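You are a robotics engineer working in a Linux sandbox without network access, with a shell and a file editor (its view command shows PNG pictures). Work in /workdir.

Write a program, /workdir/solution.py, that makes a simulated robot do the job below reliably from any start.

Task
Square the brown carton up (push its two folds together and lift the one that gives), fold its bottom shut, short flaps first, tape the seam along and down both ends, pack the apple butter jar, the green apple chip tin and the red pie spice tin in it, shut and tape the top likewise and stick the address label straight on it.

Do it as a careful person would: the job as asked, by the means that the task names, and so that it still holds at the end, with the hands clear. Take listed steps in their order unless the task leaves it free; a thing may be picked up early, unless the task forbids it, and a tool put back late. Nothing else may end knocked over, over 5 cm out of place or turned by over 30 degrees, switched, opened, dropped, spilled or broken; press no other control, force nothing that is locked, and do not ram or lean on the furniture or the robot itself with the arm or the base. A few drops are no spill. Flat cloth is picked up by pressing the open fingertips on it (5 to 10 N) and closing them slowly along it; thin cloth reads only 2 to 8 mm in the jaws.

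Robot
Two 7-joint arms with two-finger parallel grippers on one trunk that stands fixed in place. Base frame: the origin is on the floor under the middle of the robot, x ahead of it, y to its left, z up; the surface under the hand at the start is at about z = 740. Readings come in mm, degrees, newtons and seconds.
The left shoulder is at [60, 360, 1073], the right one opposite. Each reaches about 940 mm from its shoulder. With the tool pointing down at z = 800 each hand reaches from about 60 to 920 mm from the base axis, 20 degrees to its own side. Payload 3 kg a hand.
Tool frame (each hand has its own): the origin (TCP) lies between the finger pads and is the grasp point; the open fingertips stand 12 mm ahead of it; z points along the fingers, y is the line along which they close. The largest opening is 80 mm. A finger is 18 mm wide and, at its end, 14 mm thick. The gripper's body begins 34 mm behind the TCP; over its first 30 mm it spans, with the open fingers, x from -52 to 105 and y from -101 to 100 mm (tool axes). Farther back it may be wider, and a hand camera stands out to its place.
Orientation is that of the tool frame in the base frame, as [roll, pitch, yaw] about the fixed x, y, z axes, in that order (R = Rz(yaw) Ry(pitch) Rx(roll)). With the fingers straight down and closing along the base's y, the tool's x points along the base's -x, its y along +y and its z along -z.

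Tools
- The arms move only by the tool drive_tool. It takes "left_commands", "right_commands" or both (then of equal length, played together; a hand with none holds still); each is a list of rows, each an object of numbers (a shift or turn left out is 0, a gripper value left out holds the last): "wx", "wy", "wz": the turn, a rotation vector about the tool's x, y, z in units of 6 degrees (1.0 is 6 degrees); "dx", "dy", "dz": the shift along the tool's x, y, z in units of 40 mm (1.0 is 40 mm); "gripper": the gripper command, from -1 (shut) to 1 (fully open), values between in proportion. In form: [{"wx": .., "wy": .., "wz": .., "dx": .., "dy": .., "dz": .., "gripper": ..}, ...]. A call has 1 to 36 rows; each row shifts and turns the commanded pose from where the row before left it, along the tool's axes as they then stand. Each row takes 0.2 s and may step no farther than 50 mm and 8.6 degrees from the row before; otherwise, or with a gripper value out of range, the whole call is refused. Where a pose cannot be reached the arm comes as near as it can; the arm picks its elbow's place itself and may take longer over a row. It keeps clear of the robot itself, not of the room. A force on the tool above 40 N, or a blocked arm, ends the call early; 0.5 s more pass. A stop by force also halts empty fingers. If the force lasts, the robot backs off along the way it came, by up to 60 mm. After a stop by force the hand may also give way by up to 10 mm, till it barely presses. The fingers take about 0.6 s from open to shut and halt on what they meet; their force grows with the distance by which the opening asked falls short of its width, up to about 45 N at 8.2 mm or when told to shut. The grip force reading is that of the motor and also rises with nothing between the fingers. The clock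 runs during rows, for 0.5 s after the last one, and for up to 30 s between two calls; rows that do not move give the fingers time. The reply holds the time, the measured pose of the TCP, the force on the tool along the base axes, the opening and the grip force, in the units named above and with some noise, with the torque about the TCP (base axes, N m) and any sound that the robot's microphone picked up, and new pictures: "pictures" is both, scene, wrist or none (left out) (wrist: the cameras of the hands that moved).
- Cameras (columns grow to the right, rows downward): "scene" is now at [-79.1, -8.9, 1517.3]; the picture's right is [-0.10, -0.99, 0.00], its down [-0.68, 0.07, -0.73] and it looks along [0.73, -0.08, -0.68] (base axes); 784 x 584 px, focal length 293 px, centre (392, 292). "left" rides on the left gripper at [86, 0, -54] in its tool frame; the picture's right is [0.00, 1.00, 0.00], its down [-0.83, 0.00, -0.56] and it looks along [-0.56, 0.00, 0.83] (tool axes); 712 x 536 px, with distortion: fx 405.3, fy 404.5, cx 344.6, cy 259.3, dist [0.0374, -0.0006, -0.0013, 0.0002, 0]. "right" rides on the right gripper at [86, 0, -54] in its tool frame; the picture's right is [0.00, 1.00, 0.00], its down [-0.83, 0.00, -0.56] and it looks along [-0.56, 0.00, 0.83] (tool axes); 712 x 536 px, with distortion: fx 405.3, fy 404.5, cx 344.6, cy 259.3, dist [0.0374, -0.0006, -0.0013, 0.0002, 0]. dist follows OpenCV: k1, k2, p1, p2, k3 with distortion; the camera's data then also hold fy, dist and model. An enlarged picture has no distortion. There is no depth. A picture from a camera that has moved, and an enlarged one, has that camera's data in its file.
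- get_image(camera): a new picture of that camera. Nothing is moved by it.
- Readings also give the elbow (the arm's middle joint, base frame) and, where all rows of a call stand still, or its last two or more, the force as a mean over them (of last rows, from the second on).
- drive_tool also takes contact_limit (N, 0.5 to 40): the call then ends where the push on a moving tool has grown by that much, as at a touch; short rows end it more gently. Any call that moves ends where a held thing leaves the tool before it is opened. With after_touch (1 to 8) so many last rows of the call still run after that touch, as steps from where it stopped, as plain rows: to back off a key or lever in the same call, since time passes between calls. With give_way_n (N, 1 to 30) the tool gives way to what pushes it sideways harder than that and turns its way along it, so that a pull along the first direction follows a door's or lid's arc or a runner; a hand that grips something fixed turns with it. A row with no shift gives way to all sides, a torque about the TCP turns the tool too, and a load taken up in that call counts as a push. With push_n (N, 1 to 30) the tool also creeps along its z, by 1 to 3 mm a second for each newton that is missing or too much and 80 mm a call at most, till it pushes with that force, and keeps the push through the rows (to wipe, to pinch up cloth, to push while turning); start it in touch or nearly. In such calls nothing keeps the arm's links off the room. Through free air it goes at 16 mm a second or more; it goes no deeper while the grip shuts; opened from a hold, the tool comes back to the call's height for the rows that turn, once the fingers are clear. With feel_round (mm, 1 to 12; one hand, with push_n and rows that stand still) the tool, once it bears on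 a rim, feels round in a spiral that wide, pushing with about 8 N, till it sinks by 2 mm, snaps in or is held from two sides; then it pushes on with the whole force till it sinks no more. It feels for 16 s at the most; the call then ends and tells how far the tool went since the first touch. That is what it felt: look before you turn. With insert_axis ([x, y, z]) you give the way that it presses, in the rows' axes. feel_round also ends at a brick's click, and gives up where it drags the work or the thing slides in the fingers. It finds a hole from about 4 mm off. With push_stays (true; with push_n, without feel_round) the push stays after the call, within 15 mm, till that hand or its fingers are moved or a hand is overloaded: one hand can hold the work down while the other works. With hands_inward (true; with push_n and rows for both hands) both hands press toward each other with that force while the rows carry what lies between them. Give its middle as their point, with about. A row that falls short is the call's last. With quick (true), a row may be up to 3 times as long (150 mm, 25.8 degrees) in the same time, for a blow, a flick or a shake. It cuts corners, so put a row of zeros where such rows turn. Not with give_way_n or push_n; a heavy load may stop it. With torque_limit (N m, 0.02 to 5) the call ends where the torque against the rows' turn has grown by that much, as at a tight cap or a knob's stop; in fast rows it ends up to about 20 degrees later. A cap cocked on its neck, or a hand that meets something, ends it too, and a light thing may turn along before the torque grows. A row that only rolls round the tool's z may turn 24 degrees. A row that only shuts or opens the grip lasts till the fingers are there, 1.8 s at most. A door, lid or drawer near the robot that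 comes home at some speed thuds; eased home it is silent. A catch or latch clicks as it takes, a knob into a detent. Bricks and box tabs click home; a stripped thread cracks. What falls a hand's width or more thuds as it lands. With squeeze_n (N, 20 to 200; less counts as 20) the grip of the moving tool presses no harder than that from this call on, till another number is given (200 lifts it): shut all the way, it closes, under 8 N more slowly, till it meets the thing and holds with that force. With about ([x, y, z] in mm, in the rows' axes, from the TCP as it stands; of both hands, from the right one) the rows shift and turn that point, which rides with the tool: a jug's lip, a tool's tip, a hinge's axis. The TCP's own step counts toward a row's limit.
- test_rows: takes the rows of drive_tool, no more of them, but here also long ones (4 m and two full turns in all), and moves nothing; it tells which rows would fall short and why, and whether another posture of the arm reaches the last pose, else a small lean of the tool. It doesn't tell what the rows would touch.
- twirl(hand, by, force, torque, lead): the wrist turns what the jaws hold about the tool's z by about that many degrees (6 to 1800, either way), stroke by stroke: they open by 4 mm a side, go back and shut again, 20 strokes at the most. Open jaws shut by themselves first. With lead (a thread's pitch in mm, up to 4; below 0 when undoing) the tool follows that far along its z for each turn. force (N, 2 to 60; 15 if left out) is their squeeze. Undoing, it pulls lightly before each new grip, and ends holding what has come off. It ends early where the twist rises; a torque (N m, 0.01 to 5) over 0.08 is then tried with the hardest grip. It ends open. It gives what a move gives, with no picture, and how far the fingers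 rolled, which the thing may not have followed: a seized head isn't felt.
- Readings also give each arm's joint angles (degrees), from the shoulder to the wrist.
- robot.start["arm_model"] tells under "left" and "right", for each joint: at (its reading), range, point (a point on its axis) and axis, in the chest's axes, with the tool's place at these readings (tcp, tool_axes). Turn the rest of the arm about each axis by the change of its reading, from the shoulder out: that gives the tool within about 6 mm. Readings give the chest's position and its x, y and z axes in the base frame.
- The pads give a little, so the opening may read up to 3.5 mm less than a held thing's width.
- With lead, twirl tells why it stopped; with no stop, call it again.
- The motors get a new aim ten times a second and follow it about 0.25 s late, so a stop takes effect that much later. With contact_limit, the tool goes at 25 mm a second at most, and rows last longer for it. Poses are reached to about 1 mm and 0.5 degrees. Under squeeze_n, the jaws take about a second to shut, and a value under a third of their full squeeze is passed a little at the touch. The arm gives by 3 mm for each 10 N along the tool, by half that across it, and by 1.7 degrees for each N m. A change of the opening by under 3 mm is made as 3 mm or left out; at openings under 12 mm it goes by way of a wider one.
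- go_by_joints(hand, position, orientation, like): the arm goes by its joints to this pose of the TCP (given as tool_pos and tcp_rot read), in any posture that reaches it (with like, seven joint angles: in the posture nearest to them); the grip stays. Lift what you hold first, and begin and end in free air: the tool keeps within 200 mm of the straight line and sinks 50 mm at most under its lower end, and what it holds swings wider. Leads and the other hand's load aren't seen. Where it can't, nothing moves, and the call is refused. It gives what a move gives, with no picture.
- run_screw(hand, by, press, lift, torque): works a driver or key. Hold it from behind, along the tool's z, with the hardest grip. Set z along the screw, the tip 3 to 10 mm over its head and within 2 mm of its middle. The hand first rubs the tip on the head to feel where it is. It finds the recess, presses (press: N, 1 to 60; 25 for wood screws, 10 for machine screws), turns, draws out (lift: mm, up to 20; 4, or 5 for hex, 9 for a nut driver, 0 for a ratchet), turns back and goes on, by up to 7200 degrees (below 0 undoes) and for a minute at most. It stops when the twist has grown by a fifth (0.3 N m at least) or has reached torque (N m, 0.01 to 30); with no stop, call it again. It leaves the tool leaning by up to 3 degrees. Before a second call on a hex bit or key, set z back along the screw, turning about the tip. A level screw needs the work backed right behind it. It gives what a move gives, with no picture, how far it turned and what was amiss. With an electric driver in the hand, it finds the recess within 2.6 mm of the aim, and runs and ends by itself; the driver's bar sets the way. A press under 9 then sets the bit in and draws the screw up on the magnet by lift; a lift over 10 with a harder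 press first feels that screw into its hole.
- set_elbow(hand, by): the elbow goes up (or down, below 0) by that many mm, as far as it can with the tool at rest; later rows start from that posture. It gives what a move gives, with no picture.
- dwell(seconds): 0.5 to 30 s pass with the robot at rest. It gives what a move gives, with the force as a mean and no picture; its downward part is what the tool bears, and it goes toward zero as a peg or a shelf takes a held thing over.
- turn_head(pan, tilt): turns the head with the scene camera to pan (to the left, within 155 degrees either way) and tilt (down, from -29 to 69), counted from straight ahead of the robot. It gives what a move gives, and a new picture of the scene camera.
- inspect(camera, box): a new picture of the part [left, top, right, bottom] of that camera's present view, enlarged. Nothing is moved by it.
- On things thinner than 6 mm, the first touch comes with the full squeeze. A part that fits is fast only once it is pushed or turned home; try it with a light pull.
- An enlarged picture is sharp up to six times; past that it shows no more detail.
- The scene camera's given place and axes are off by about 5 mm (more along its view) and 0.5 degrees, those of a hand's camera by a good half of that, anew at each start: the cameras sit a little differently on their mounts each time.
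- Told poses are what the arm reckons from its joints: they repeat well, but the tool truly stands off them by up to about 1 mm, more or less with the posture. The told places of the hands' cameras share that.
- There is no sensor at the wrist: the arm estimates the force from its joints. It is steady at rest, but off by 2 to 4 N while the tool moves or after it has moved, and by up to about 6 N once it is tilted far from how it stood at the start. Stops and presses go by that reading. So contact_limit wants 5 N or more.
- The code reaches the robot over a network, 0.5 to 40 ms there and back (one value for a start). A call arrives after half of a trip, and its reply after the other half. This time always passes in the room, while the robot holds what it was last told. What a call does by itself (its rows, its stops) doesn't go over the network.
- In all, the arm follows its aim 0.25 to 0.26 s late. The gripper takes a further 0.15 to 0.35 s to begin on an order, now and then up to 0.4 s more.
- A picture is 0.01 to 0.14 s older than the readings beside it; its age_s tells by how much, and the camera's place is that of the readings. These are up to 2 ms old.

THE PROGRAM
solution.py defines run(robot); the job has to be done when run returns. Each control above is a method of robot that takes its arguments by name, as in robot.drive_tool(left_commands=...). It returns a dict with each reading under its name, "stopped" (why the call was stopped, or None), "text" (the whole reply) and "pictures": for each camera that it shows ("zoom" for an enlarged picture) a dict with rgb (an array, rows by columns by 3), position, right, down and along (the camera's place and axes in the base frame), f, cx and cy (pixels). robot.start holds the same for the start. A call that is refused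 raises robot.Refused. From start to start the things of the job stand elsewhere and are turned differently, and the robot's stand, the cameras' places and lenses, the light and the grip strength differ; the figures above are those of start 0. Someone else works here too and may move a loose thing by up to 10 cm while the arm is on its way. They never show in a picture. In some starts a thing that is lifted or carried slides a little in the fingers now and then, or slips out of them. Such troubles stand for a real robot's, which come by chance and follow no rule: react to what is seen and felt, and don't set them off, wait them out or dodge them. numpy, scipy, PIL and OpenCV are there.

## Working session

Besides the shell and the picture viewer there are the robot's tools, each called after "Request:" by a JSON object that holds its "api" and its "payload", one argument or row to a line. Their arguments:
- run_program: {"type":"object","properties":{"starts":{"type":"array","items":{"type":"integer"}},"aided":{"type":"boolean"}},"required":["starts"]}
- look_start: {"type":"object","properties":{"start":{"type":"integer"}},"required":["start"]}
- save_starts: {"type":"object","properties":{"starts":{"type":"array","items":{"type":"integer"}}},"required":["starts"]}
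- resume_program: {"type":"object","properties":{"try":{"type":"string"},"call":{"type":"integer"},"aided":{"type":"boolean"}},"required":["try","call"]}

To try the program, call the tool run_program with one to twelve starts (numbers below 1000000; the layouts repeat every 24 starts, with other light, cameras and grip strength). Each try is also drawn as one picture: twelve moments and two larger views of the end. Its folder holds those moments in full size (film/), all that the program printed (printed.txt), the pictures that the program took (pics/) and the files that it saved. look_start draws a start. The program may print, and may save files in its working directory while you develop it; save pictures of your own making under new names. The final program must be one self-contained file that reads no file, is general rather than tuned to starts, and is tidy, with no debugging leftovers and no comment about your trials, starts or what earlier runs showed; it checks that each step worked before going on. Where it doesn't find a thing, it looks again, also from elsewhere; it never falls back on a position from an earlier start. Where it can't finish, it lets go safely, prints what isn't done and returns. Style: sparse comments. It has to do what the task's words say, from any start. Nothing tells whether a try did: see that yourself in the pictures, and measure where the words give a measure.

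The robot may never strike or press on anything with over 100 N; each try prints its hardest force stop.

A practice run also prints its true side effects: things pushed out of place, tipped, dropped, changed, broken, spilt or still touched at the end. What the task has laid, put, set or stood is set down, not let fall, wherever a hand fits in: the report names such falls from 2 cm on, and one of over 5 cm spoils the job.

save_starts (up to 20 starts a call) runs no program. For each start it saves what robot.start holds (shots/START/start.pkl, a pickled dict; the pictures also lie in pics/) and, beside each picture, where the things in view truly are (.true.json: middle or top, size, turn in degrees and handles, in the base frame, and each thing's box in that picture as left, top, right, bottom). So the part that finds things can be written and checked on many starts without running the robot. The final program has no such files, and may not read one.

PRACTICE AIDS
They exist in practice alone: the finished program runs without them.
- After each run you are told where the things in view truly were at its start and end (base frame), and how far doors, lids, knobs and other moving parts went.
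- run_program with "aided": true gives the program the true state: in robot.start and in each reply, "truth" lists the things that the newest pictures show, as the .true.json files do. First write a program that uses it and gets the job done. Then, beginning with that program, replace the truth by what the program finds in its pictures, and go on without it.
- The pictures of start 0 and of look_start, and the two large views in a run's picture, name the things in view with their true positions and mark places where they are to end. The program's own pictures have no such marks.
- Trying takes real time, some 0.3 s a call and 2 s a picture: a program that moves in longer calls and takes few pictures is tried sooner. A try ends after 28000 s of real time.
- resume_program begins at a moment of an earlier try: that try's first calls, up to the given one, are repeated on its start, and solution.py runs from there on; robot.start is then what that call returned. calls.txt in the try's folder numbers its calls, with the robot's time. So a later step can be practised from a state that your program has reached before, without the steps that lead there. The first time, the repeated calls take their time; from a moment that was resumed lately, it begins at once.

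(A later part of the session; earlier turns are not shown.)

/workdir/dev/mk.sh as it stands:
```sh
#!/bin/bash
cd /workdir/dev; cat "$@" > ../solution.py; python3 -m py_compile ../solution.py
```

View /workdir/v/a.png

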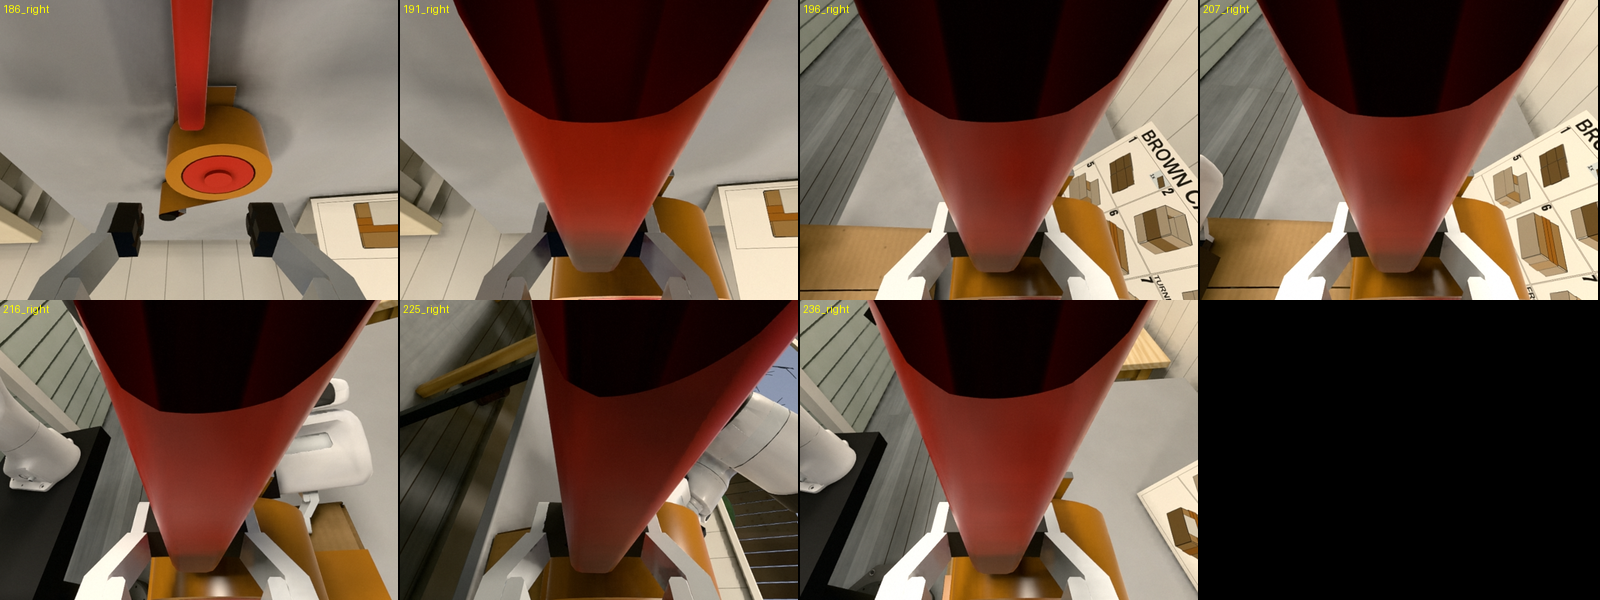

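```bash
cd /workdir; wc -l src/*; cat mk.sh go.sh x.sh lg.sh
```

```text
  120 src/a_math.py
   85 src/b_things.py
  281 src/c_eyes.py
  178 src/d_arms.py
   78 src/e_sight.py
  186 src/f_job.py
  161 src/g_square.py
  119 src/h_close.py
  214 src/i_tape.py
  134 src/j_pack.py
  100 src/k_label.py
   33 src/z_run.py
 1689 total
#!/bin/sh
# mk.sh [extra dev files] : builds solution.py from src/ (plus dev files)
cd /workdir; cat src/[a-z]_*.py "$@" > solution.py
python3 -m py_compile solution.py
#!/bin/sh
# go.sh [last stage|-] [state json] : dev build
cd /workdir
{ if [ -n "$2" ]; then echo "STATE = _json.loads('''$(cat $2)''')"; else echo "STATE = None"; fi
  echo "BASE = STATE['call'] if STATE else 0"
  echo "def run(robot): run_stages(robot, STATE, '$1')"; } > dev/_tail.py
./mk.sh dev/log.py dev/_tail.py
[ -n "$2" ] && grep -o '"call": [0-9]*' $2; true
#!/bin/sh
# x.sh dev/file.py state.json : runs exp(job) from that state
cd /workdir; { echo "STATE = _json.loads('''$(cat $2)''')"; echo "BASE = STATE['call']"
cat <<'F'
def run(robot):
    job = Job(Spy(robot)); restore(job, STATE)
    try: exp(job)
    except Exception as t: print('FAILED', repr(t)); log(_tb.format_exc())
F
} > dev/_tail.py; ./mk.sh dev/log.py $1 dev/_tail.py; grep -o '"call": [0-9]*' $2
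#!/bin/sh
# lg.sh RUN FROM TO [width] : compact log between two patterns
sed -n "/$2/,/$3/p" /workdir/runs/$1*/log.txt | grep -v "^  File\|^    [a-z~^]\|>home:\|>swing:" | sed 's/drive [a-z_]*:[0-9]*>//; s/_logged_box:[0-9]*>//; s/ g[0-9]* / /g' | cut -c1-${4:-210}
```

```bash
cd /workdir; cat src/a_math.py src/d_arms.py
```

```text
"""Squares up a flat carton, tapes its bottom, packs it, tapes its top and labels it.

Lengths are in mm, angles in degrees, forces in N, all in the robot's base frame.
"""
import contextlib
import itertools
import math
from collections import namedtuple
from functools import partial

import cv2
import numpy as np
from scipy.spatial.transform import Rotation

X, Y, Z = np.eye(3)
HANDS = ('left', 'right')
TABLE = 740.0


class Trouble(Exception):
    """A step that did not work."""


# ---------------------------------------------------------------- geometry

def V(*values):
    return np.array(values, float)


def sin(degrees):
    return math.sin(math.radians(degrees))


def cos(degrees):
    return math.cos(math.radians(degrees))


def wrap(degrees, period=360):
    return (degrees + period / 2) % period - period / 2


def unit(v):
    return v / np.linalg.norm(v, axis=-1, keepdims=True)


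def heading(azimuth):
    return V(cos(azimuth), sin(azimuth), 0)


def azimuth_of(v):
    return math.degrees(math.atan2(v[1], v[0]))


def level(p, z=TABLE):
    return V(p[0], p[1], z)


def apart(p, q):
    return math.hypot(p[0] - q[0], p[1] - q[1])


def rot(axis, degrees):
    return Rotation.from_rotvec(unit(axis) * math.radians(degrees)).as_matrix()


def pose(p=(0, 0, 0), R=np.eye(3)):
    T = np.eye(4)
    T[:3, :3], T[:3, 3] = R, p
    return T


def inverse(T):
    return pose(-T[:3, :3].T @ T[:3, 3], T[:3, :3].T)


def carry(T, points):
    return np.asarray(points, float) @ T[:3, :3].T + T[:3, 3]


def shifted(T, d):
    return pose(T[:3, 3] + d, T[:3, :3])


def turned(T, point, axis, degrees):
    R = rot(axis, degrees)
    return pose(point + R @ (T[:3, 3] - point), R @ T[:3, :3])


def aim(z, x):
    """Tool axes with the fingers along z and the camera's side as near to x as can be."""
    z = unit(z)
    x = unit(x - (x @ z) * z)
    return np.column_stack([x, np.cross(z, x), z])


def down(azimuth):
    return aim(-Z, heading(azimuth))


def gap(A, B):
    turn = Rotation.from_matrix(A[:3, :3].T @ B[:3, :3]).magnitude()
    return np.linalg.norm(A[:3, 3] - B[:3, 3]), math.degrees(turn)


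def between(A, B, t):
    w = Rotation.from_matrix(A[:3, :3].T @ B[:3, :3]).as_rotvec()
    return pose(A[:3, 3] + t * (B[:3, 3] - A[:3, 3]), A[:3, :3] @ Rotation.from_rotvec(w * t).as_matrix())


def standing(place, z=TABLE):
    """The frame of a thing at place = (x, y, azimuth)."""
    return pose(level(place, z), rot(Z, place[2]))


def block(xs, ys, zs):
    return np.array([(x, y, z) for x in xs for y in ys for z in zs], float)


def drum(centre, radius, zs):
    return np.array([level(centre, z) + radius * heading(a) for z in zs for a in range(0, 360, 12)])


# ---------------------------------------------------------------- the arms

SHOULDER = {'left': V(60, 360, 1073), 'right': V(60, -360, 1073)}
LOWEST = V(-164, -99, -164, 6, -164, -33, -209)
HIGHEST = V(164, 99, 164, 174, 164, 179, 119)
HOME = {'left': pose((450, 450, 1050), down(180)), 'right': pose((450, -450, 1050), down(180))}
HOME_JOINTS = {'left': V(13, -25, 0, 147, 0, 58, 13), 'right': V(-13, -25, 0, 147, 0, 58, -13)}
GIVE = 0.45  # mm that the arm yields for each newton
TIP = 12  # from the TCP to the fingertips


def postures(hand, T):
    """The elbow-up joint angles that reach T, and how far each set stays from its limits."""
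    def dot(a, b):
        return (a * b).sum(-1, keepdims=True)

    def angle(a, b, axis):
        return np.arctan2(dot(np.cross(a, b), axis), dot(a, b))

    q7 = np.radians(np.arange(LOWEST[6], HIGHEST[6], 3))[:, None]
    x, y, z = T[:3, :3].T
    offset = np.sin(q7) * y - np.cos(q7) * x
    wrist = T[:3, 3] - 210.4 * z - 88 * offset
    back = SHOULDER[hand] - wrist
    span, upper, fore = np.sqrt(dot(back, back)), math.hypot(316, 82.5), math.hypot(384, 82.5)
    found = []
    with np.errstate(invalid='ignore'):
        q4 = (2 * math.pi - math.atan2(316, 82.5) - math.atan2(384, 82.5)
              - np.arccos((upper ** 2 + fore ** 2 - span ** 2) / (2 * upper * fore)))
        off_line = np.arccos((fore ** 2 + span ** 2 - upper ** 2) / (2 * fore * span)) + math.atan2(82.5, 384)
        spread = np.arccos(-np.cos(off_line) * span / np.hypot(dot(back, z), dot(back, offset)))
        for side in (1, -1):
            q6 = (np.arctan2(dot(back, offset), dot(back, z)) + side * spread + math.pi / 2) % math.tau - math.pi / 2
            forearm = np.cos(q6) * z + np.sin(q6) * offset
            inward = unit(back - dot(back, forearm) * forearm)
            upper_arm, elbow_axis = np.cos(q4) * forearm - np.sin(q4) * inward, np.cross(forearm, inward)
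            lean = np.where(upper_arm[:, :1] < 0, -1, 1)
            q1 = np.arctan2(lean * upper_arm[:, 1:2], lean * upper_arm[:, :1])
            q3 = angle(np.hstack([-np.sin(q1), np.cos(q1), 0 * q1]), elbow_axis, upper_arm)
            q5 = angle(elbow_axis, np.cross(offset, z), forearm)
            found.append(np.degrees(np.hstack([q1, lean * np.arccos(upper_arm[:, 2:]), q3, q4, q5, q6, q7])))
    q = np.vstack(found)
    q = q[np.isfinite(q).all(1)]
    q = q[(abs(q[:, 1]) < 92) & (abs(q[:, 2]) < 110)]
    return q, np.minimum(np.minimum(q - LOWEST, HIGHEST - q).min(1), q[:, 3] - 30)


def leeway(hand, *poses):
    """Degrees to the nearest joint limit at the worst of the poses, in postures like the usual one."""
    def best(q, margin):
        return margin[(abs(q[:, 2]) < 45) & (abs(q[:, 4]) < 100)].max(initial=-1)
    return min(best(*postures(hand, T)) for T in poses)


class Arms:
    def __init__(self, robot):
        self.robot, self.last = robot, robot.start
        self.aimed = {hand: self.pose(hand) for hand in HANDS}

    def pose(self, hand):
        turn = Rotation.from_euler('xyz', self.last[hand + '_tcp_rot'], degrees=True)
        return pose(self.last[hand + '_tool_pos'], turn.as_matrix())

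    def force(self, hand):
        return V(*self.last[hand + '_force'])

    def opening(self, hand):
        return self.last[hand + '_opening']

    def joints(self, hand):
        return V(*self.last[hand + '_joint angles'])

    def call(self, name, **arguments):
        try:
            self.last = getattr(self.robot, name)(**arguments)
        except self.robot.Refused as refusal:
            raise Trouble(f'the robot refused a move ({refusal})') from None
        return self.last

    def sync(self, *hands):
        for hand in hands or HANDS:
            self.aimed[hand] = self.pose(hand)

    def rows(self, ways, step, turn):
        """Rows of equal number that take each hand through its poses."""
        rows, now = {hand: [] for hand in ways}, dict(self.aimed)
        for leg in range(max(map(len, ways.values()))):
            goal = {hand: way[leg] if leg < len(way) else now[hand] for hand, way in ways.items()}
            gaps = [gap(now[hand], goal[hand]) for hand in ways]
            n = max(1, math.ceil(max(max(mm / step, degrees / turn) for mm, degrees in gaps) - 1e-6))
            for hand in ways:
                path = [between(now[hand], goal[hand], k / n) for k in range(n + 1)]
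                for A, B in zip(path, path[1:]):
                    D = inverse(A) @ B
                    values = [*D[:3, 3] / 40, *Rotation.from_matrix(D[:3, :3]).as_rotvec(degrees=True) / 6]
                    rows[hand].append(dict(zip(('dx', 'dy', 'dz', 'wx', 'wy', 'wz'), map(float, values))))
            now.update(goal)
        return rows, now

    def move(self, left=None, right=None, step=40, turn=8, jaws=None, wait=0, **options):
        """Takes one or both hands through poses, at most step mm and turn degrees in a row.

        Returns whether a contact_limit ended the move; any other stop is trouble.
        """
        jaws = jaws or {}
        ways = {hand: [] for hand in jaws}
        for hand, way in zip(HANDS, (left, right)):
            if way is not None:
                ways[hand] = [way] if isinstance(way, np.ndarray) else list(way)
        rows, goal = self.rows(ways, step, turn)
        for hand in ways:
            rows[hand] += [{'dx': 0.0} for _ in range(max(wait, 0 if rows[hand] else 1))]
            if hand in jaws:
                rows[hand][0]['gripper'] = float(np.clip(jaws[hand] / 40 - 1, -1, 1))
        for first in range(0, len(rows[hand]), 36):
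            reply = self.call('drive_tool', **{h + '_commands': rows[h][first:first + 36] for h in ways}, **options)
            short = 'out of reach' in reply['text']
            if reply['stopped'] or short:
                self.sync(*ways)
                if short or 'contact_limit' not in options:
                    raise Trouble(reply['stopped'] or 'a pose was out of reach')
                return True
        for hand in ways:
            along = goal[hand][:3, 2]
            crept = (self.pose(hand) - goal[hand])[:3, 3] @ along + GIVE * options.get('push_n', 0)
            self.aimed[hand] = shifted(goal[hand], crept * along) if 'push_n' in options else goal[hand]
        return False

    def go(self, hand, way, jaws=None, **options):
        return self.move(**{hand: way}, jaws=None if jaws is None else {hand: jaws}, **options)

    def grip(self, hand, opening, wait=2):
        self.move(jaws={hand: opening}, wait=wait)
        return self.opening(hand)

    def swing(self, hand, T, like):
        """Goes through free air to T, into the posture nearest to those joint angles."""
        orientation = Rotation.from_matrix(T[:3, :3]).as_euler('xyz', degrees=True)
        reply = self.call('go_by_joints', hand=hand, position=T[:3, 3].tolist(), orientation=orientation.tolist(),
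                          like=[float(q) for q in like])
        self.sync(hand)
        if reply['stopped']:
            raise Trouble(reply['stopped'])

    def home(self, *hands):
        """Rises clear of the work and goes to the side, where the head camera sees past the arm."""
        hands = [hand for hand in hands or HANDS if max(gap(self.pose(hand), HOME[hand])) > 4]
        ways = {}
        for hand in hands:
            T = self.aimed[hand]
            if apart(T[:3, 3], HOME[hand][:3, 3]) > 20 and T[2, 3] < 1010:
                ways[hand] = [pose(level(T[:3, 3], 1020), T[:3, :3])]
        plain = [hand for hand in hands if abs(self.joints(hand)[4]) < 75]
        for hand in plain:
            ways[hand] = ways.get(hand, []) + [HOME[hand]]
        if ways:
            self.move(**ways, wait=1)
        for hand in hands:
            if hand not in plain or abs(self.joints(hand) - HOME_JOINTS[hand]).max() > 30:
                self.swing(hand, HOME[hand], HOME_JOINTS[hand])
            self.sync(hand)

    def let_go(self):
        """Sets down whatever a hand holds, opens both and takes them clear, as far as they will go."""
        self.sync()
        for hand in HANDS:
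            with contextlib.suppress(Trouble):
                T = self.aimed[hand]
                if self.last[hand + '_grasp_force'] > 12 and self.opening(hand) > 1.2:
                    self.go(hand, pose(level(T[:3, 3], TABLE + 35), T[:3, :3]), step=5, contact_limit=6)
                    self.grip(hand, self.opening(hand) + 20)
                if apart(T[:3, 3], HOME[hand][:3, 3]) > 20:
                    self.go(hand, shifted(self.aimed[hand], 30 * Z), step=10)
        for hand in HANDS:
            with contextlib.suppress(Trouble):
                self.home(hand)
```

```bash
cd /workdir; cat src/b_things.py src/c_eyes.py
```

```text
# ---------------------------------------------------------------- the things

HALF_LENGTH, HALF_WIDTH, CARD = 101.7, 71.7, 3.4
LONG_HINGE, SHORT_HINGE, FLAP = 51.0, 47.3, 70.3
FAR, LEFT, NEAR, RIGHT = range(4)
OPEN, SPREAD, SPRUNG, SHUT = V(0, 0, 0, 0), V(0, -48, 0, -48), V(85, 41, 85, 41), V(90, 90, 90, 90)
LABEL_Z = TABLE + 75

# along: its place on the carton's length; tilt: how the hand leans to keep off the short flaps
Good = namedtuple('Good', 'name colour radius height lid_radius lid_height along tilt')
GOODS = (Good('apple butter jar', 'gold', 26, 66, 24.5, 13, 64, -19),
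         Good('green apple chip tin', 'green', 27, 70, 27, 24, -55, 35),
         Good('red pie spice tin', 'red', 22, 55, 22, 22, 5, 3))


def carton(corner=90, plus=OPEN, minus=OPEN):
    """Walls and flaps as slabs about the carton's middle: x along the long walls, z through the tube.

    corner is the angle between the walls. plus and minus give how far the flaps at either end of z
    are folded in, for the walls at +x, +y, -x and -y.
    """
    slant = 70 * heading(corner)
    corners = [100 * X - slant, 100 * X + slant, -100 * X + slant, -100 * X - slant]
    slabs = []
    for i in range(4):
        a, b = corners[i], corners[(i + 1) % 4]
        along, half = unit(b - a), np.linalg.norm(b - a) / 2
        out = np.cross(along, Z)
        middle = (a + b) / 2 + out * CARD / 2
        hinge = LONG_HINGE if i % 2 else SHORT_HINGE
        skin = (-CARD / 2, CARD / 2)
        slabs.append(middle + block((-half, half), skin, (-hinge, hinge)) @ np.array([along, out, Z]))
        for up, folded in ((Z, plus[i]), (-Z, minus[i])):
            axes = np.array([along, cos(folded) * out + sin(folded) * up, cos(folded) * up - sin(folded) * out])
            slabs.append(middle + hinge * up + block((3 - half, half - 3), skin, (0, FLAP)) @ axes)
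    return slabs


def placed(T, solids):
    return [carry(T, solid) for solid in solids]


def lying_carton(place, corner):
    """On a long wall; place gives the tube's middle and the way from the left fold to the right one."""
    return placed(standing(place, TABLE + CARD + 70 * sin(corner)) @ pose(R=rot(X, 90)), carton(corner))


def flat_carton(place):
    return lying_carton(place, 2)


def standing_carton(place, flaps, corner, bottom_up):
    """Bottom up, it stands on its open top flaps; else on its shut bottom."""
    z = TABLE + LONG_HINGE + (FLAP if bottom_up else CARD / 2)
    return placed(standing(place, z), carton(corner, flaps, OPEN if bottom_up else SHUT))


def carton_on_end(place):
    """Standing on a short wall, its shut bottom ahead."""
    return placed(standing(place, TABLE + HALF_LENGTH + CARD / 2) @ pose(R=rot(Y, 90)), carton(90, SHUT))


def lid(good, place):
    return [drum(place, good.lid_radius, (TABLE + good.height - good.lid_height, TABLE + good.height - 0.5))]


def gun_frame(place):
    """x runs from the handle to the roller, y to the side of the roll."""
    return standing(place, TABLE + 29)


def gun_red_parts(place):
    handle = np.vstack([block((-150.5, -18.5), (-24.6, -12.2), (-14, 10)), block((-146.5, -22.5), (-28.6, -8.2), (-14, 10)),
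                        block((-146.5, -22.5), (-24.6, -12.2), (-18, 14))])
    return placed(gun_frame(place), [handle, drum((37.1, 9), 37.6, (24,))])


def label_sheet(place):
    return placed(standing(place, LABEL_Z), [block((-57, 57), (-38, 38), (0,))])


def feeder_outline(label):
    return carry(standing(label), block((-34, 86), (-59, 59), (0,)))


# ---------------------------------------------------------------- pictures

class Lens:
    """What is learnt about a camera: the table's colour in it and the error of its told place."""

    def __init__(self, mm, degrees):
        self.grey = V(150, 150, 150)
        self.error = np.zeros(6)
        self.doubt = V(mm, mm, mm, degrees, degrees, degrees)


class View:
    def __init__(self, picture, lens):
        self.lens, self.f, self.centre = lens, picture['f'], V(picture['cx'], picture['cy'])
        rgb = np.ascontiguousarray(picture['rgb'], np.uint8)
        if picture.get('dist') is not None:
            def matrix(fy):
                return np.array([[self.f, 0, picture['cx']], [0, fy, picture['cy']], [0, 0, 1]], float)
            rgb = cv2.undistort(rgb, matrix(picture['fy']), V(*picture['dist']), None, matrix(self.f))
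        self.rgb = cv2.GaussianBlur(rgb.astype(np.float32), (0, 0), 0.7)
        self.size = V(rgb.shape[1], rgb.shape[0])
        axes = np.column_stack([picture['right'], picture['down'], picture['along']])
        self.told = pose(picture['position'], Rotation.from_matrix(axes).as_matrix())

    def frame(self):
        error = self.lens.error
        return self.told @ pose(error[:3], Rotation.from_rotvec(error[3:], degrees=True).as_matrix())

    def project(self, points):
        p = carry(inverse(self.frame()), points)
        return self.centre + self.f * p[..., :2] / np.maximum(p[..., 2:], 1)

    def shows(self, uv, border=0):
        return ((uv >= border) & (uv <= self.size - 1 - border)).all(-1)

    def pixels_per_mm(self, point):
        return self.f / np.linalg.norm(point - self.told[:3, 3])

    def tone(self, colour):
        """How much each pixel is of that colour, from 0 to 1."""
        r, g, b = np.moveaxis(self.rgb / self.lens.grey.astype(np.float32), -1, 0)
        total = r + g + b + 0.4

        def ramp(value, low, high):
            return np.clip((value - low) / (high - low), 0, 1)

        warm = (r - b) / total
        if colour == 'card':
            return ramp(warm, 0.04, 0.15) * ramp((g - b) / total, 0.01, 0.05)
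        if colour == 'tape':
            return ramp(warm, 0.25, 0.33) * ramp(g / (r + 0.01), 0.4, 0.5) * ramp(g / (r + 0.01), 0.78, 0.72)
        if colour == 'gold':
            return ramp((np.minimum(r, g) - b) / total, 0.13, 0.21) * ramp(g / (r + 0.01), 0.66, 0.74)
        if colour == 'green':
            return ramp((g - np.maximum(r, b)) / total, 0.03, 0.15)
        if colour == 'red':
            return ramp((r - 1.6 * np.maximum(g, b)) / total, 0.03, 0.2)
        if colour == 'white':
            return ramp(np.minimum(r, np.minimum(g, b)), 0.3, 1.8)
        if colour == 'paper':
            return ramp(warm, 0.02, 0.04) * ramp(warm, 0.13, 0.11) * ramp(g, 0.85, 1.0)
        if colour == 'dim':
            return ramp(g, 0.8, 0.72) * ramp(warm, 0.13, 0.1)
        if colour == 'dark':
            return ramp(g, 0.6, 0.5) * ramp(warm, 0.015, -0.015)
        return ramp(abs(warm), 0.06, 0.04) * ramp(g, 0.72, 0.8)

    def learn_grey(self, points):
        """Takes the commonest colour at these points for the table's."""
        uv = self.project(points)
        colours = sample(self.rgb, uv[self.shows(uv, 4)][None])[0] + 1
        casts = colours / colours.sum(1, keepdims=True)
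        plain = np.linalg.norm(casts - 1 / 3, axis=1) < 0.07
        near = np.linalg.norm(casts - np.median(casts[plain], axis=0), axis=1) < 0.015
        self.lens.grey = np.median(colours[near], axis=0)


def sample(image, uv):
    uv = uv.astype(np.float32)
    return cv2.remap(image, uv[..., 0], uv[..., 1], cv2.INTER_LINEAR, borderValue=0)


class Plan:
    """A level grid of points, for seeing a picture from straight above."""

    def __init__(self, xs, ys, z, cell=2):
        self.xs, self.ys, self.cell = np.arange(*xs, cell), np.arange(*ys, cell), cell
        self.points = block(self.xs, self.ys, (z,)).reshape(len(self.xs), len(self.ys), 3)

    def tone(self, view, colour):
        return sample(view.tone(colour), view.project(self.points))

    def blobs(self, mask, least, opening=6, closing=0):
        """The points of each patch of at least that area, largest first."""
        mask = mask.astype(np.uint8)
        for operation, mm in ((cv2.MORPH_CLOSE, closing), (cv2.MORPH_OPEN, opening)):
            mask = cv2.morphologyEx(mask, operation, np.ones((int(mm / self.cell) | 1,) * 2, np.uint8))
        _, labels, stats, _ = cv2.connectedComponentsWithStats(mask, connectivity=4)
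        areas = stats[1:, cv2.CC_STAT_AREA] * self.cell ** 2
        return [self.points[labels == i + 1][:, :2] for i in np.argsort(-areas) if areas[i] >= least]


def rectangle(points):
    """Middle, azimuth of the long side, length and width of the least rectangle round the points."""
    middle, (a, b), azimuth = cv2.minAreaRect(points.astype(np.float32))
    return V(*middle), azimuth + (90 if b > a else 0), max(a, b), min(a, b)


def silhouette(view, solids):
    cover = np.zeros(view.rgb.shape[:2], np.uint8)
    for solid in solids:
        hull = cv2.convexHull(np.clip(view.project(solid), -2e3, 4e3).astype(np.float32))
        cv2.fillConvexPoly(cover, np.round(hull * 16).astype(np.int32), 1, shift=4)
    return cover


class Outline:
    """Points on the outline of convex solids, each matched to the picture's nearest falling edge."""

    def __init__(self, view, tone, solids, reach):
        self.view, corners = view, np.vstack(solids)
        self.scale = view.pixels_per_mm(corners.mean(0))
        uv = view.project(corners)
        spacing = max(3, np.ptp(uv, axis=0).sum() / 150)
        rows, first = [], 0
        for solid in solids:
            hull = first + cv2.convexHull(uv[first:first + len(solid)].astype(np.float32), returnPoints=False)[:, 0]
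            for i, j in zip(hull, np.roll(hull, -1)):
                n = min(200, int(np.linalg.norm(uv[j] - uv[i]) / spacing + 0.7))
                rows += [(i, j, (k + 0.5) / n) for k in range(n)]
            first += len(solid)
        rows = np.array(rows).reshape(-1, 3)
        self.i, self.j, self.t = rows[:, 0].astype(int), rows[:, 1].astype(int), rows[:, 2:]
        self.normal = unit(uv[self.j] - uv[self.i])[:, ::-1] * V(1, -1)
        here = self.points(corners)
        beyond = here[:, None] + V(2, 2 + 4 * self.scale)[:, None] * self.normal[:, None]
        keep = view.shows(here, 8) & ~sample(silhouette(view, solids), beyond).any(1)
        self.count = max(keep.sum(), 1)
        offsets = np.arange(-reach * self.scale - 2, reach * self.scale + 2.1, 0.5)
        profile = sample(tone, here[:, None] + offsets[:, None] * self.normal[:, None])
        fall, offsets = np.maximum(profile[:, :-6] - profile[:, 6:], 0), offsets[3:-3]
        peak = (fall * (1 - 0.4 * abs(offsets) / offsets[-1])).argmax(1)
        strength = fall[np.arange(len(fall)), peak]
        weight = np.maximum(fall - strength[:, None] / 2, 0) * (abs(offsets - offsets[peak, None]) < 3.1) + 1e-9
        self.edge = here + ((weight @ offsets) / weight.sum(1))[:, None] * self.normal
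        self.keep = keep & (strength > 0.25 * np.ptp(np.percentile(profile, (5, 95))) + 0.04) & view.shows(self.edge, 6)

    def points(self, corners):
        return self.view.project(corners[self.i] * (1 - self.t) + corners[self.j] * self.t)

    def misfit(self, corners):
        return ((self.points(corners) - self.edge) * self.normal).sum(1)[self.keep] / self.scale


def fit(shape, start, views, colour, reaches=(14, 6, 3, 2), lenses=(), doubt=30):
    """Fits the parameters of shape, and the errors of the given lenses, to its outline in the views.

    Returns the parameters and the share of the outline that matches, in the worst view.
    """
    n, tones = len(start), [view.tone(colour) for view in views]
    prior = np.concatenate([start, np.zeros(6 * len(lenses))])
    doubts = np.concatenate([np.broadcast_to(doubt, n)] + [lens.doubt for lens in lenses])
    p = np.concatenate([start] + [lens.error for lens in lenses])

    def corners(q):
        for k, lens in enumerate(lenses):
            lens.error = q[n + 6 * k:n + 6 * k + 6]
        return np.vstack(shape(q[:n]))

    def misfit(q):
        points = corners(q)
        return np.concatenate([outline.misfit(points) for outline in outlines])

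    for reach in reaches:
        outlines = [Outline(view, tone, shape(p[:n]), reach) for view, tone in zip(views, tones)]
        r = misfit(p)
        J = np.column_stack([(misfit(p + 0.05 * axis) - r) / 0.05 for axis in np.eye(len(p))])
        step = np.zeros(len(p))
        for width in np.geomspace(reach, reach / 4, 5):
            weighted = J.T * (0.4 / (1 + ((r + J @ step) / width) ** 2))
            step = np.linalg.solve(weighted @ J + np.diag(doubts ** -2.0), -weighted @ r - (p - prior) / doubts ** 2)
        p = p + step
        points = corners(p)
    return p[:n], min((abs(o.misfit(points)) < 1.2 + 0.7 / o.scale).sum() / o.count for o in outlines)


def best_fit(shape, starts, view, colour, least, **options):
    fits = [fit(shape, start, [view], colour, **options) for start in starts]
    place, share = max(fits, key=lambda f: f[1], default=(None, 0))
    return place if share >= least else None


def share_of(view, colour, points):
    return float(sample(view.tone(colour), view.project(points)[None]).mean())


# ---------------------------------------------------------------- finding things

Table = namedtuple('Table', 'front left leaflet')


def find_table(view):
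    view.learn_grey(Plan((560, 800), (-560, 480), TABLE, 8).points.reshape(-1, 3))
    plan = Plan((200, 1150), (-700, 900), TABLE, 4)
    bare, dim = plan.tone(view, 'table') > 0.5, plan.tone(view, 'dim') > 0.5
    ahead = abs(plan.ys) < 300
    under = (dim[:, ahead].sum(1) > 4 * bare[:, ahead].sum(1)) & (dim[:, ahead].mean(1) > 0.35) & (plan.xs < 640)
    front = plan.xs[under].max(initial=plan.xs[0]) + 8
    strip = bare[(plan.xs > front + 10) & (plan.xs < front + 100)].mean(0) > 0.3
    off = np.convolve(strip, np.ones(20), 'full')[19:] == 0
    left = plan.ys[np.argmax(off & (plan.ys > 350))] - 4
    behind = (plan.points[..., 0] > front + 250) & (plan.points[..., 0] < front + 620) & (abs(plan.points[..., 1]) < 450)
    sheets = plan.blobs((plan.tone(view, 'paper') > 0.5) & behind, 8000, 20, 12)
    leaflet = cv2.convexHull(sheets[0].astype(np.float32))[:, 0] if sheets else None
    return Table(front, left, leaflet)


def table_plan(table, z):
    return Plan((table.front - 70, table.front + 600), (table.left - 1320, table.left + 10), z)


def find_flat_carton(view, table):
    """The slots between the upper layer's flaps lie nearer to the left fold, which tells the ends apart."""
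    def slots(place):
        across = [*range(-110, -60, 3), *range(60, 110, 3)]
        points = carry(standing(place, TABLE + 12), block(range(-44, -15), across, (0,))).reshape(29, -1, 3)
        shades = sample(view.rgb[..., 0], view.project(points)).mean(1)
        return 1 - shades.min() / (np.median(shades) + 1)

    plan = table_plan(table, TABLE + 9)
    card = (plan.tone(view, 'card') > 0.5) & (plan.points[..., 0] > table.front - 15)
    for blob in plan.blobs(card, 45000, 30, 10)[:2]:
        middle, azimuth, _, _ = rectangle(blob)
        starts = [V(*middle, wrap(azimuth + turn)) for turn in (0, 90, 180, 270)]
        fits = [fit(flat_carton, start, [view], 'card', (25, 14, 6, 3, 2)) for start in starts]
        place, share = max(fits, key=lambda f: min(f[1], 0.5) + slots(f[0]))
        if share > 0.4 and slots(place) > 0.15:
            return place
    return None


def find_good(view, table, good, others=()):
    plan = table_plan(table, TABLE + good.height - 8)
    starts = [blob.mean(0) for blob in plan.blobs(plan.tone(view, good.colour) > 0.5, 900, 14)]
    starts = [p for p in starts if all(apart(p, q) > reach for q, reach in others)]
    return best_fit(lambda p: lid(good, p), starts[:5], view, good.colour, 0.6)


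def find_gun(view, table):
    plan = table_plan(table, TABLE + 50)
    blobs = plan.blobs(plan.tone(view, 'red') > 0.5, 1500, 8)[:6]
    starts = []
    for hub in blobs:
        for handle in blobs:
            way = hub.mean(0) - handle.mean(0)
            if 100 < np.linalg.norm(way) < 165 and rectangle(handle)[2] > 100:
                azimuth = azimuth_of(way) + wrap(rectangle(handle)[1] - azimuth_of(way), 180)
                starts.append(V(*(hub.mean(0) - (rot(Z, azimuth) @ V(37, 9, 0))[:2]), azimuth))
    return best_fit(gun_red_parts, starts, view, 'red', 0.6)


def find_label(view, table):
    """The label's middle and the azimuth from its free end to the end that lies on the feeder."""
    plan = table_plan(table, LABEL_Z)
    dark, white = plan.tone(view, 'dark') > 0.5, plan.tone(view, 'white')
    for feeder in plan.blobs(dark & (plan.points[..., 0] > table.front + 5), 3000, 8, 6)[:4]:
        hull = cv2.convexHull(feeder.astype(np.float32))
        if cv2.contourArea(hull) > 35000:
            continue
        near = np.linalg.norm(plan.points[..., :2] - hull[:, 0].mean(0), axis=-1) < 130
        for sheet in plan.blobs(near & (white > 0.85 * np.percentile(white[near], 95)), 4000, 10, 14)[:1]:
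            middle, azimuth, _, _ = rectangle(sheet)
            place = best_fit(label_sheet, [V(*middle, azimuth)], view, 'white', 0.6, reaches=(5, 3, 2))
            if place is not None:
                ends = [share_of(view, 'dark', carry(standing(place, LABEL_Z), block((x,), range(-45, 46, 5), (0,))))
                        + share_of(view, 'dark', carry(standing(place, LABEL_Z), block((x * 0.8,), (-48, 48), (0,))))
                        for x in (-66, 66)]
                return V(*place[:2], wrap(place[2] + (0 if ends[1] > ends[0] else 180)))
    return None
```

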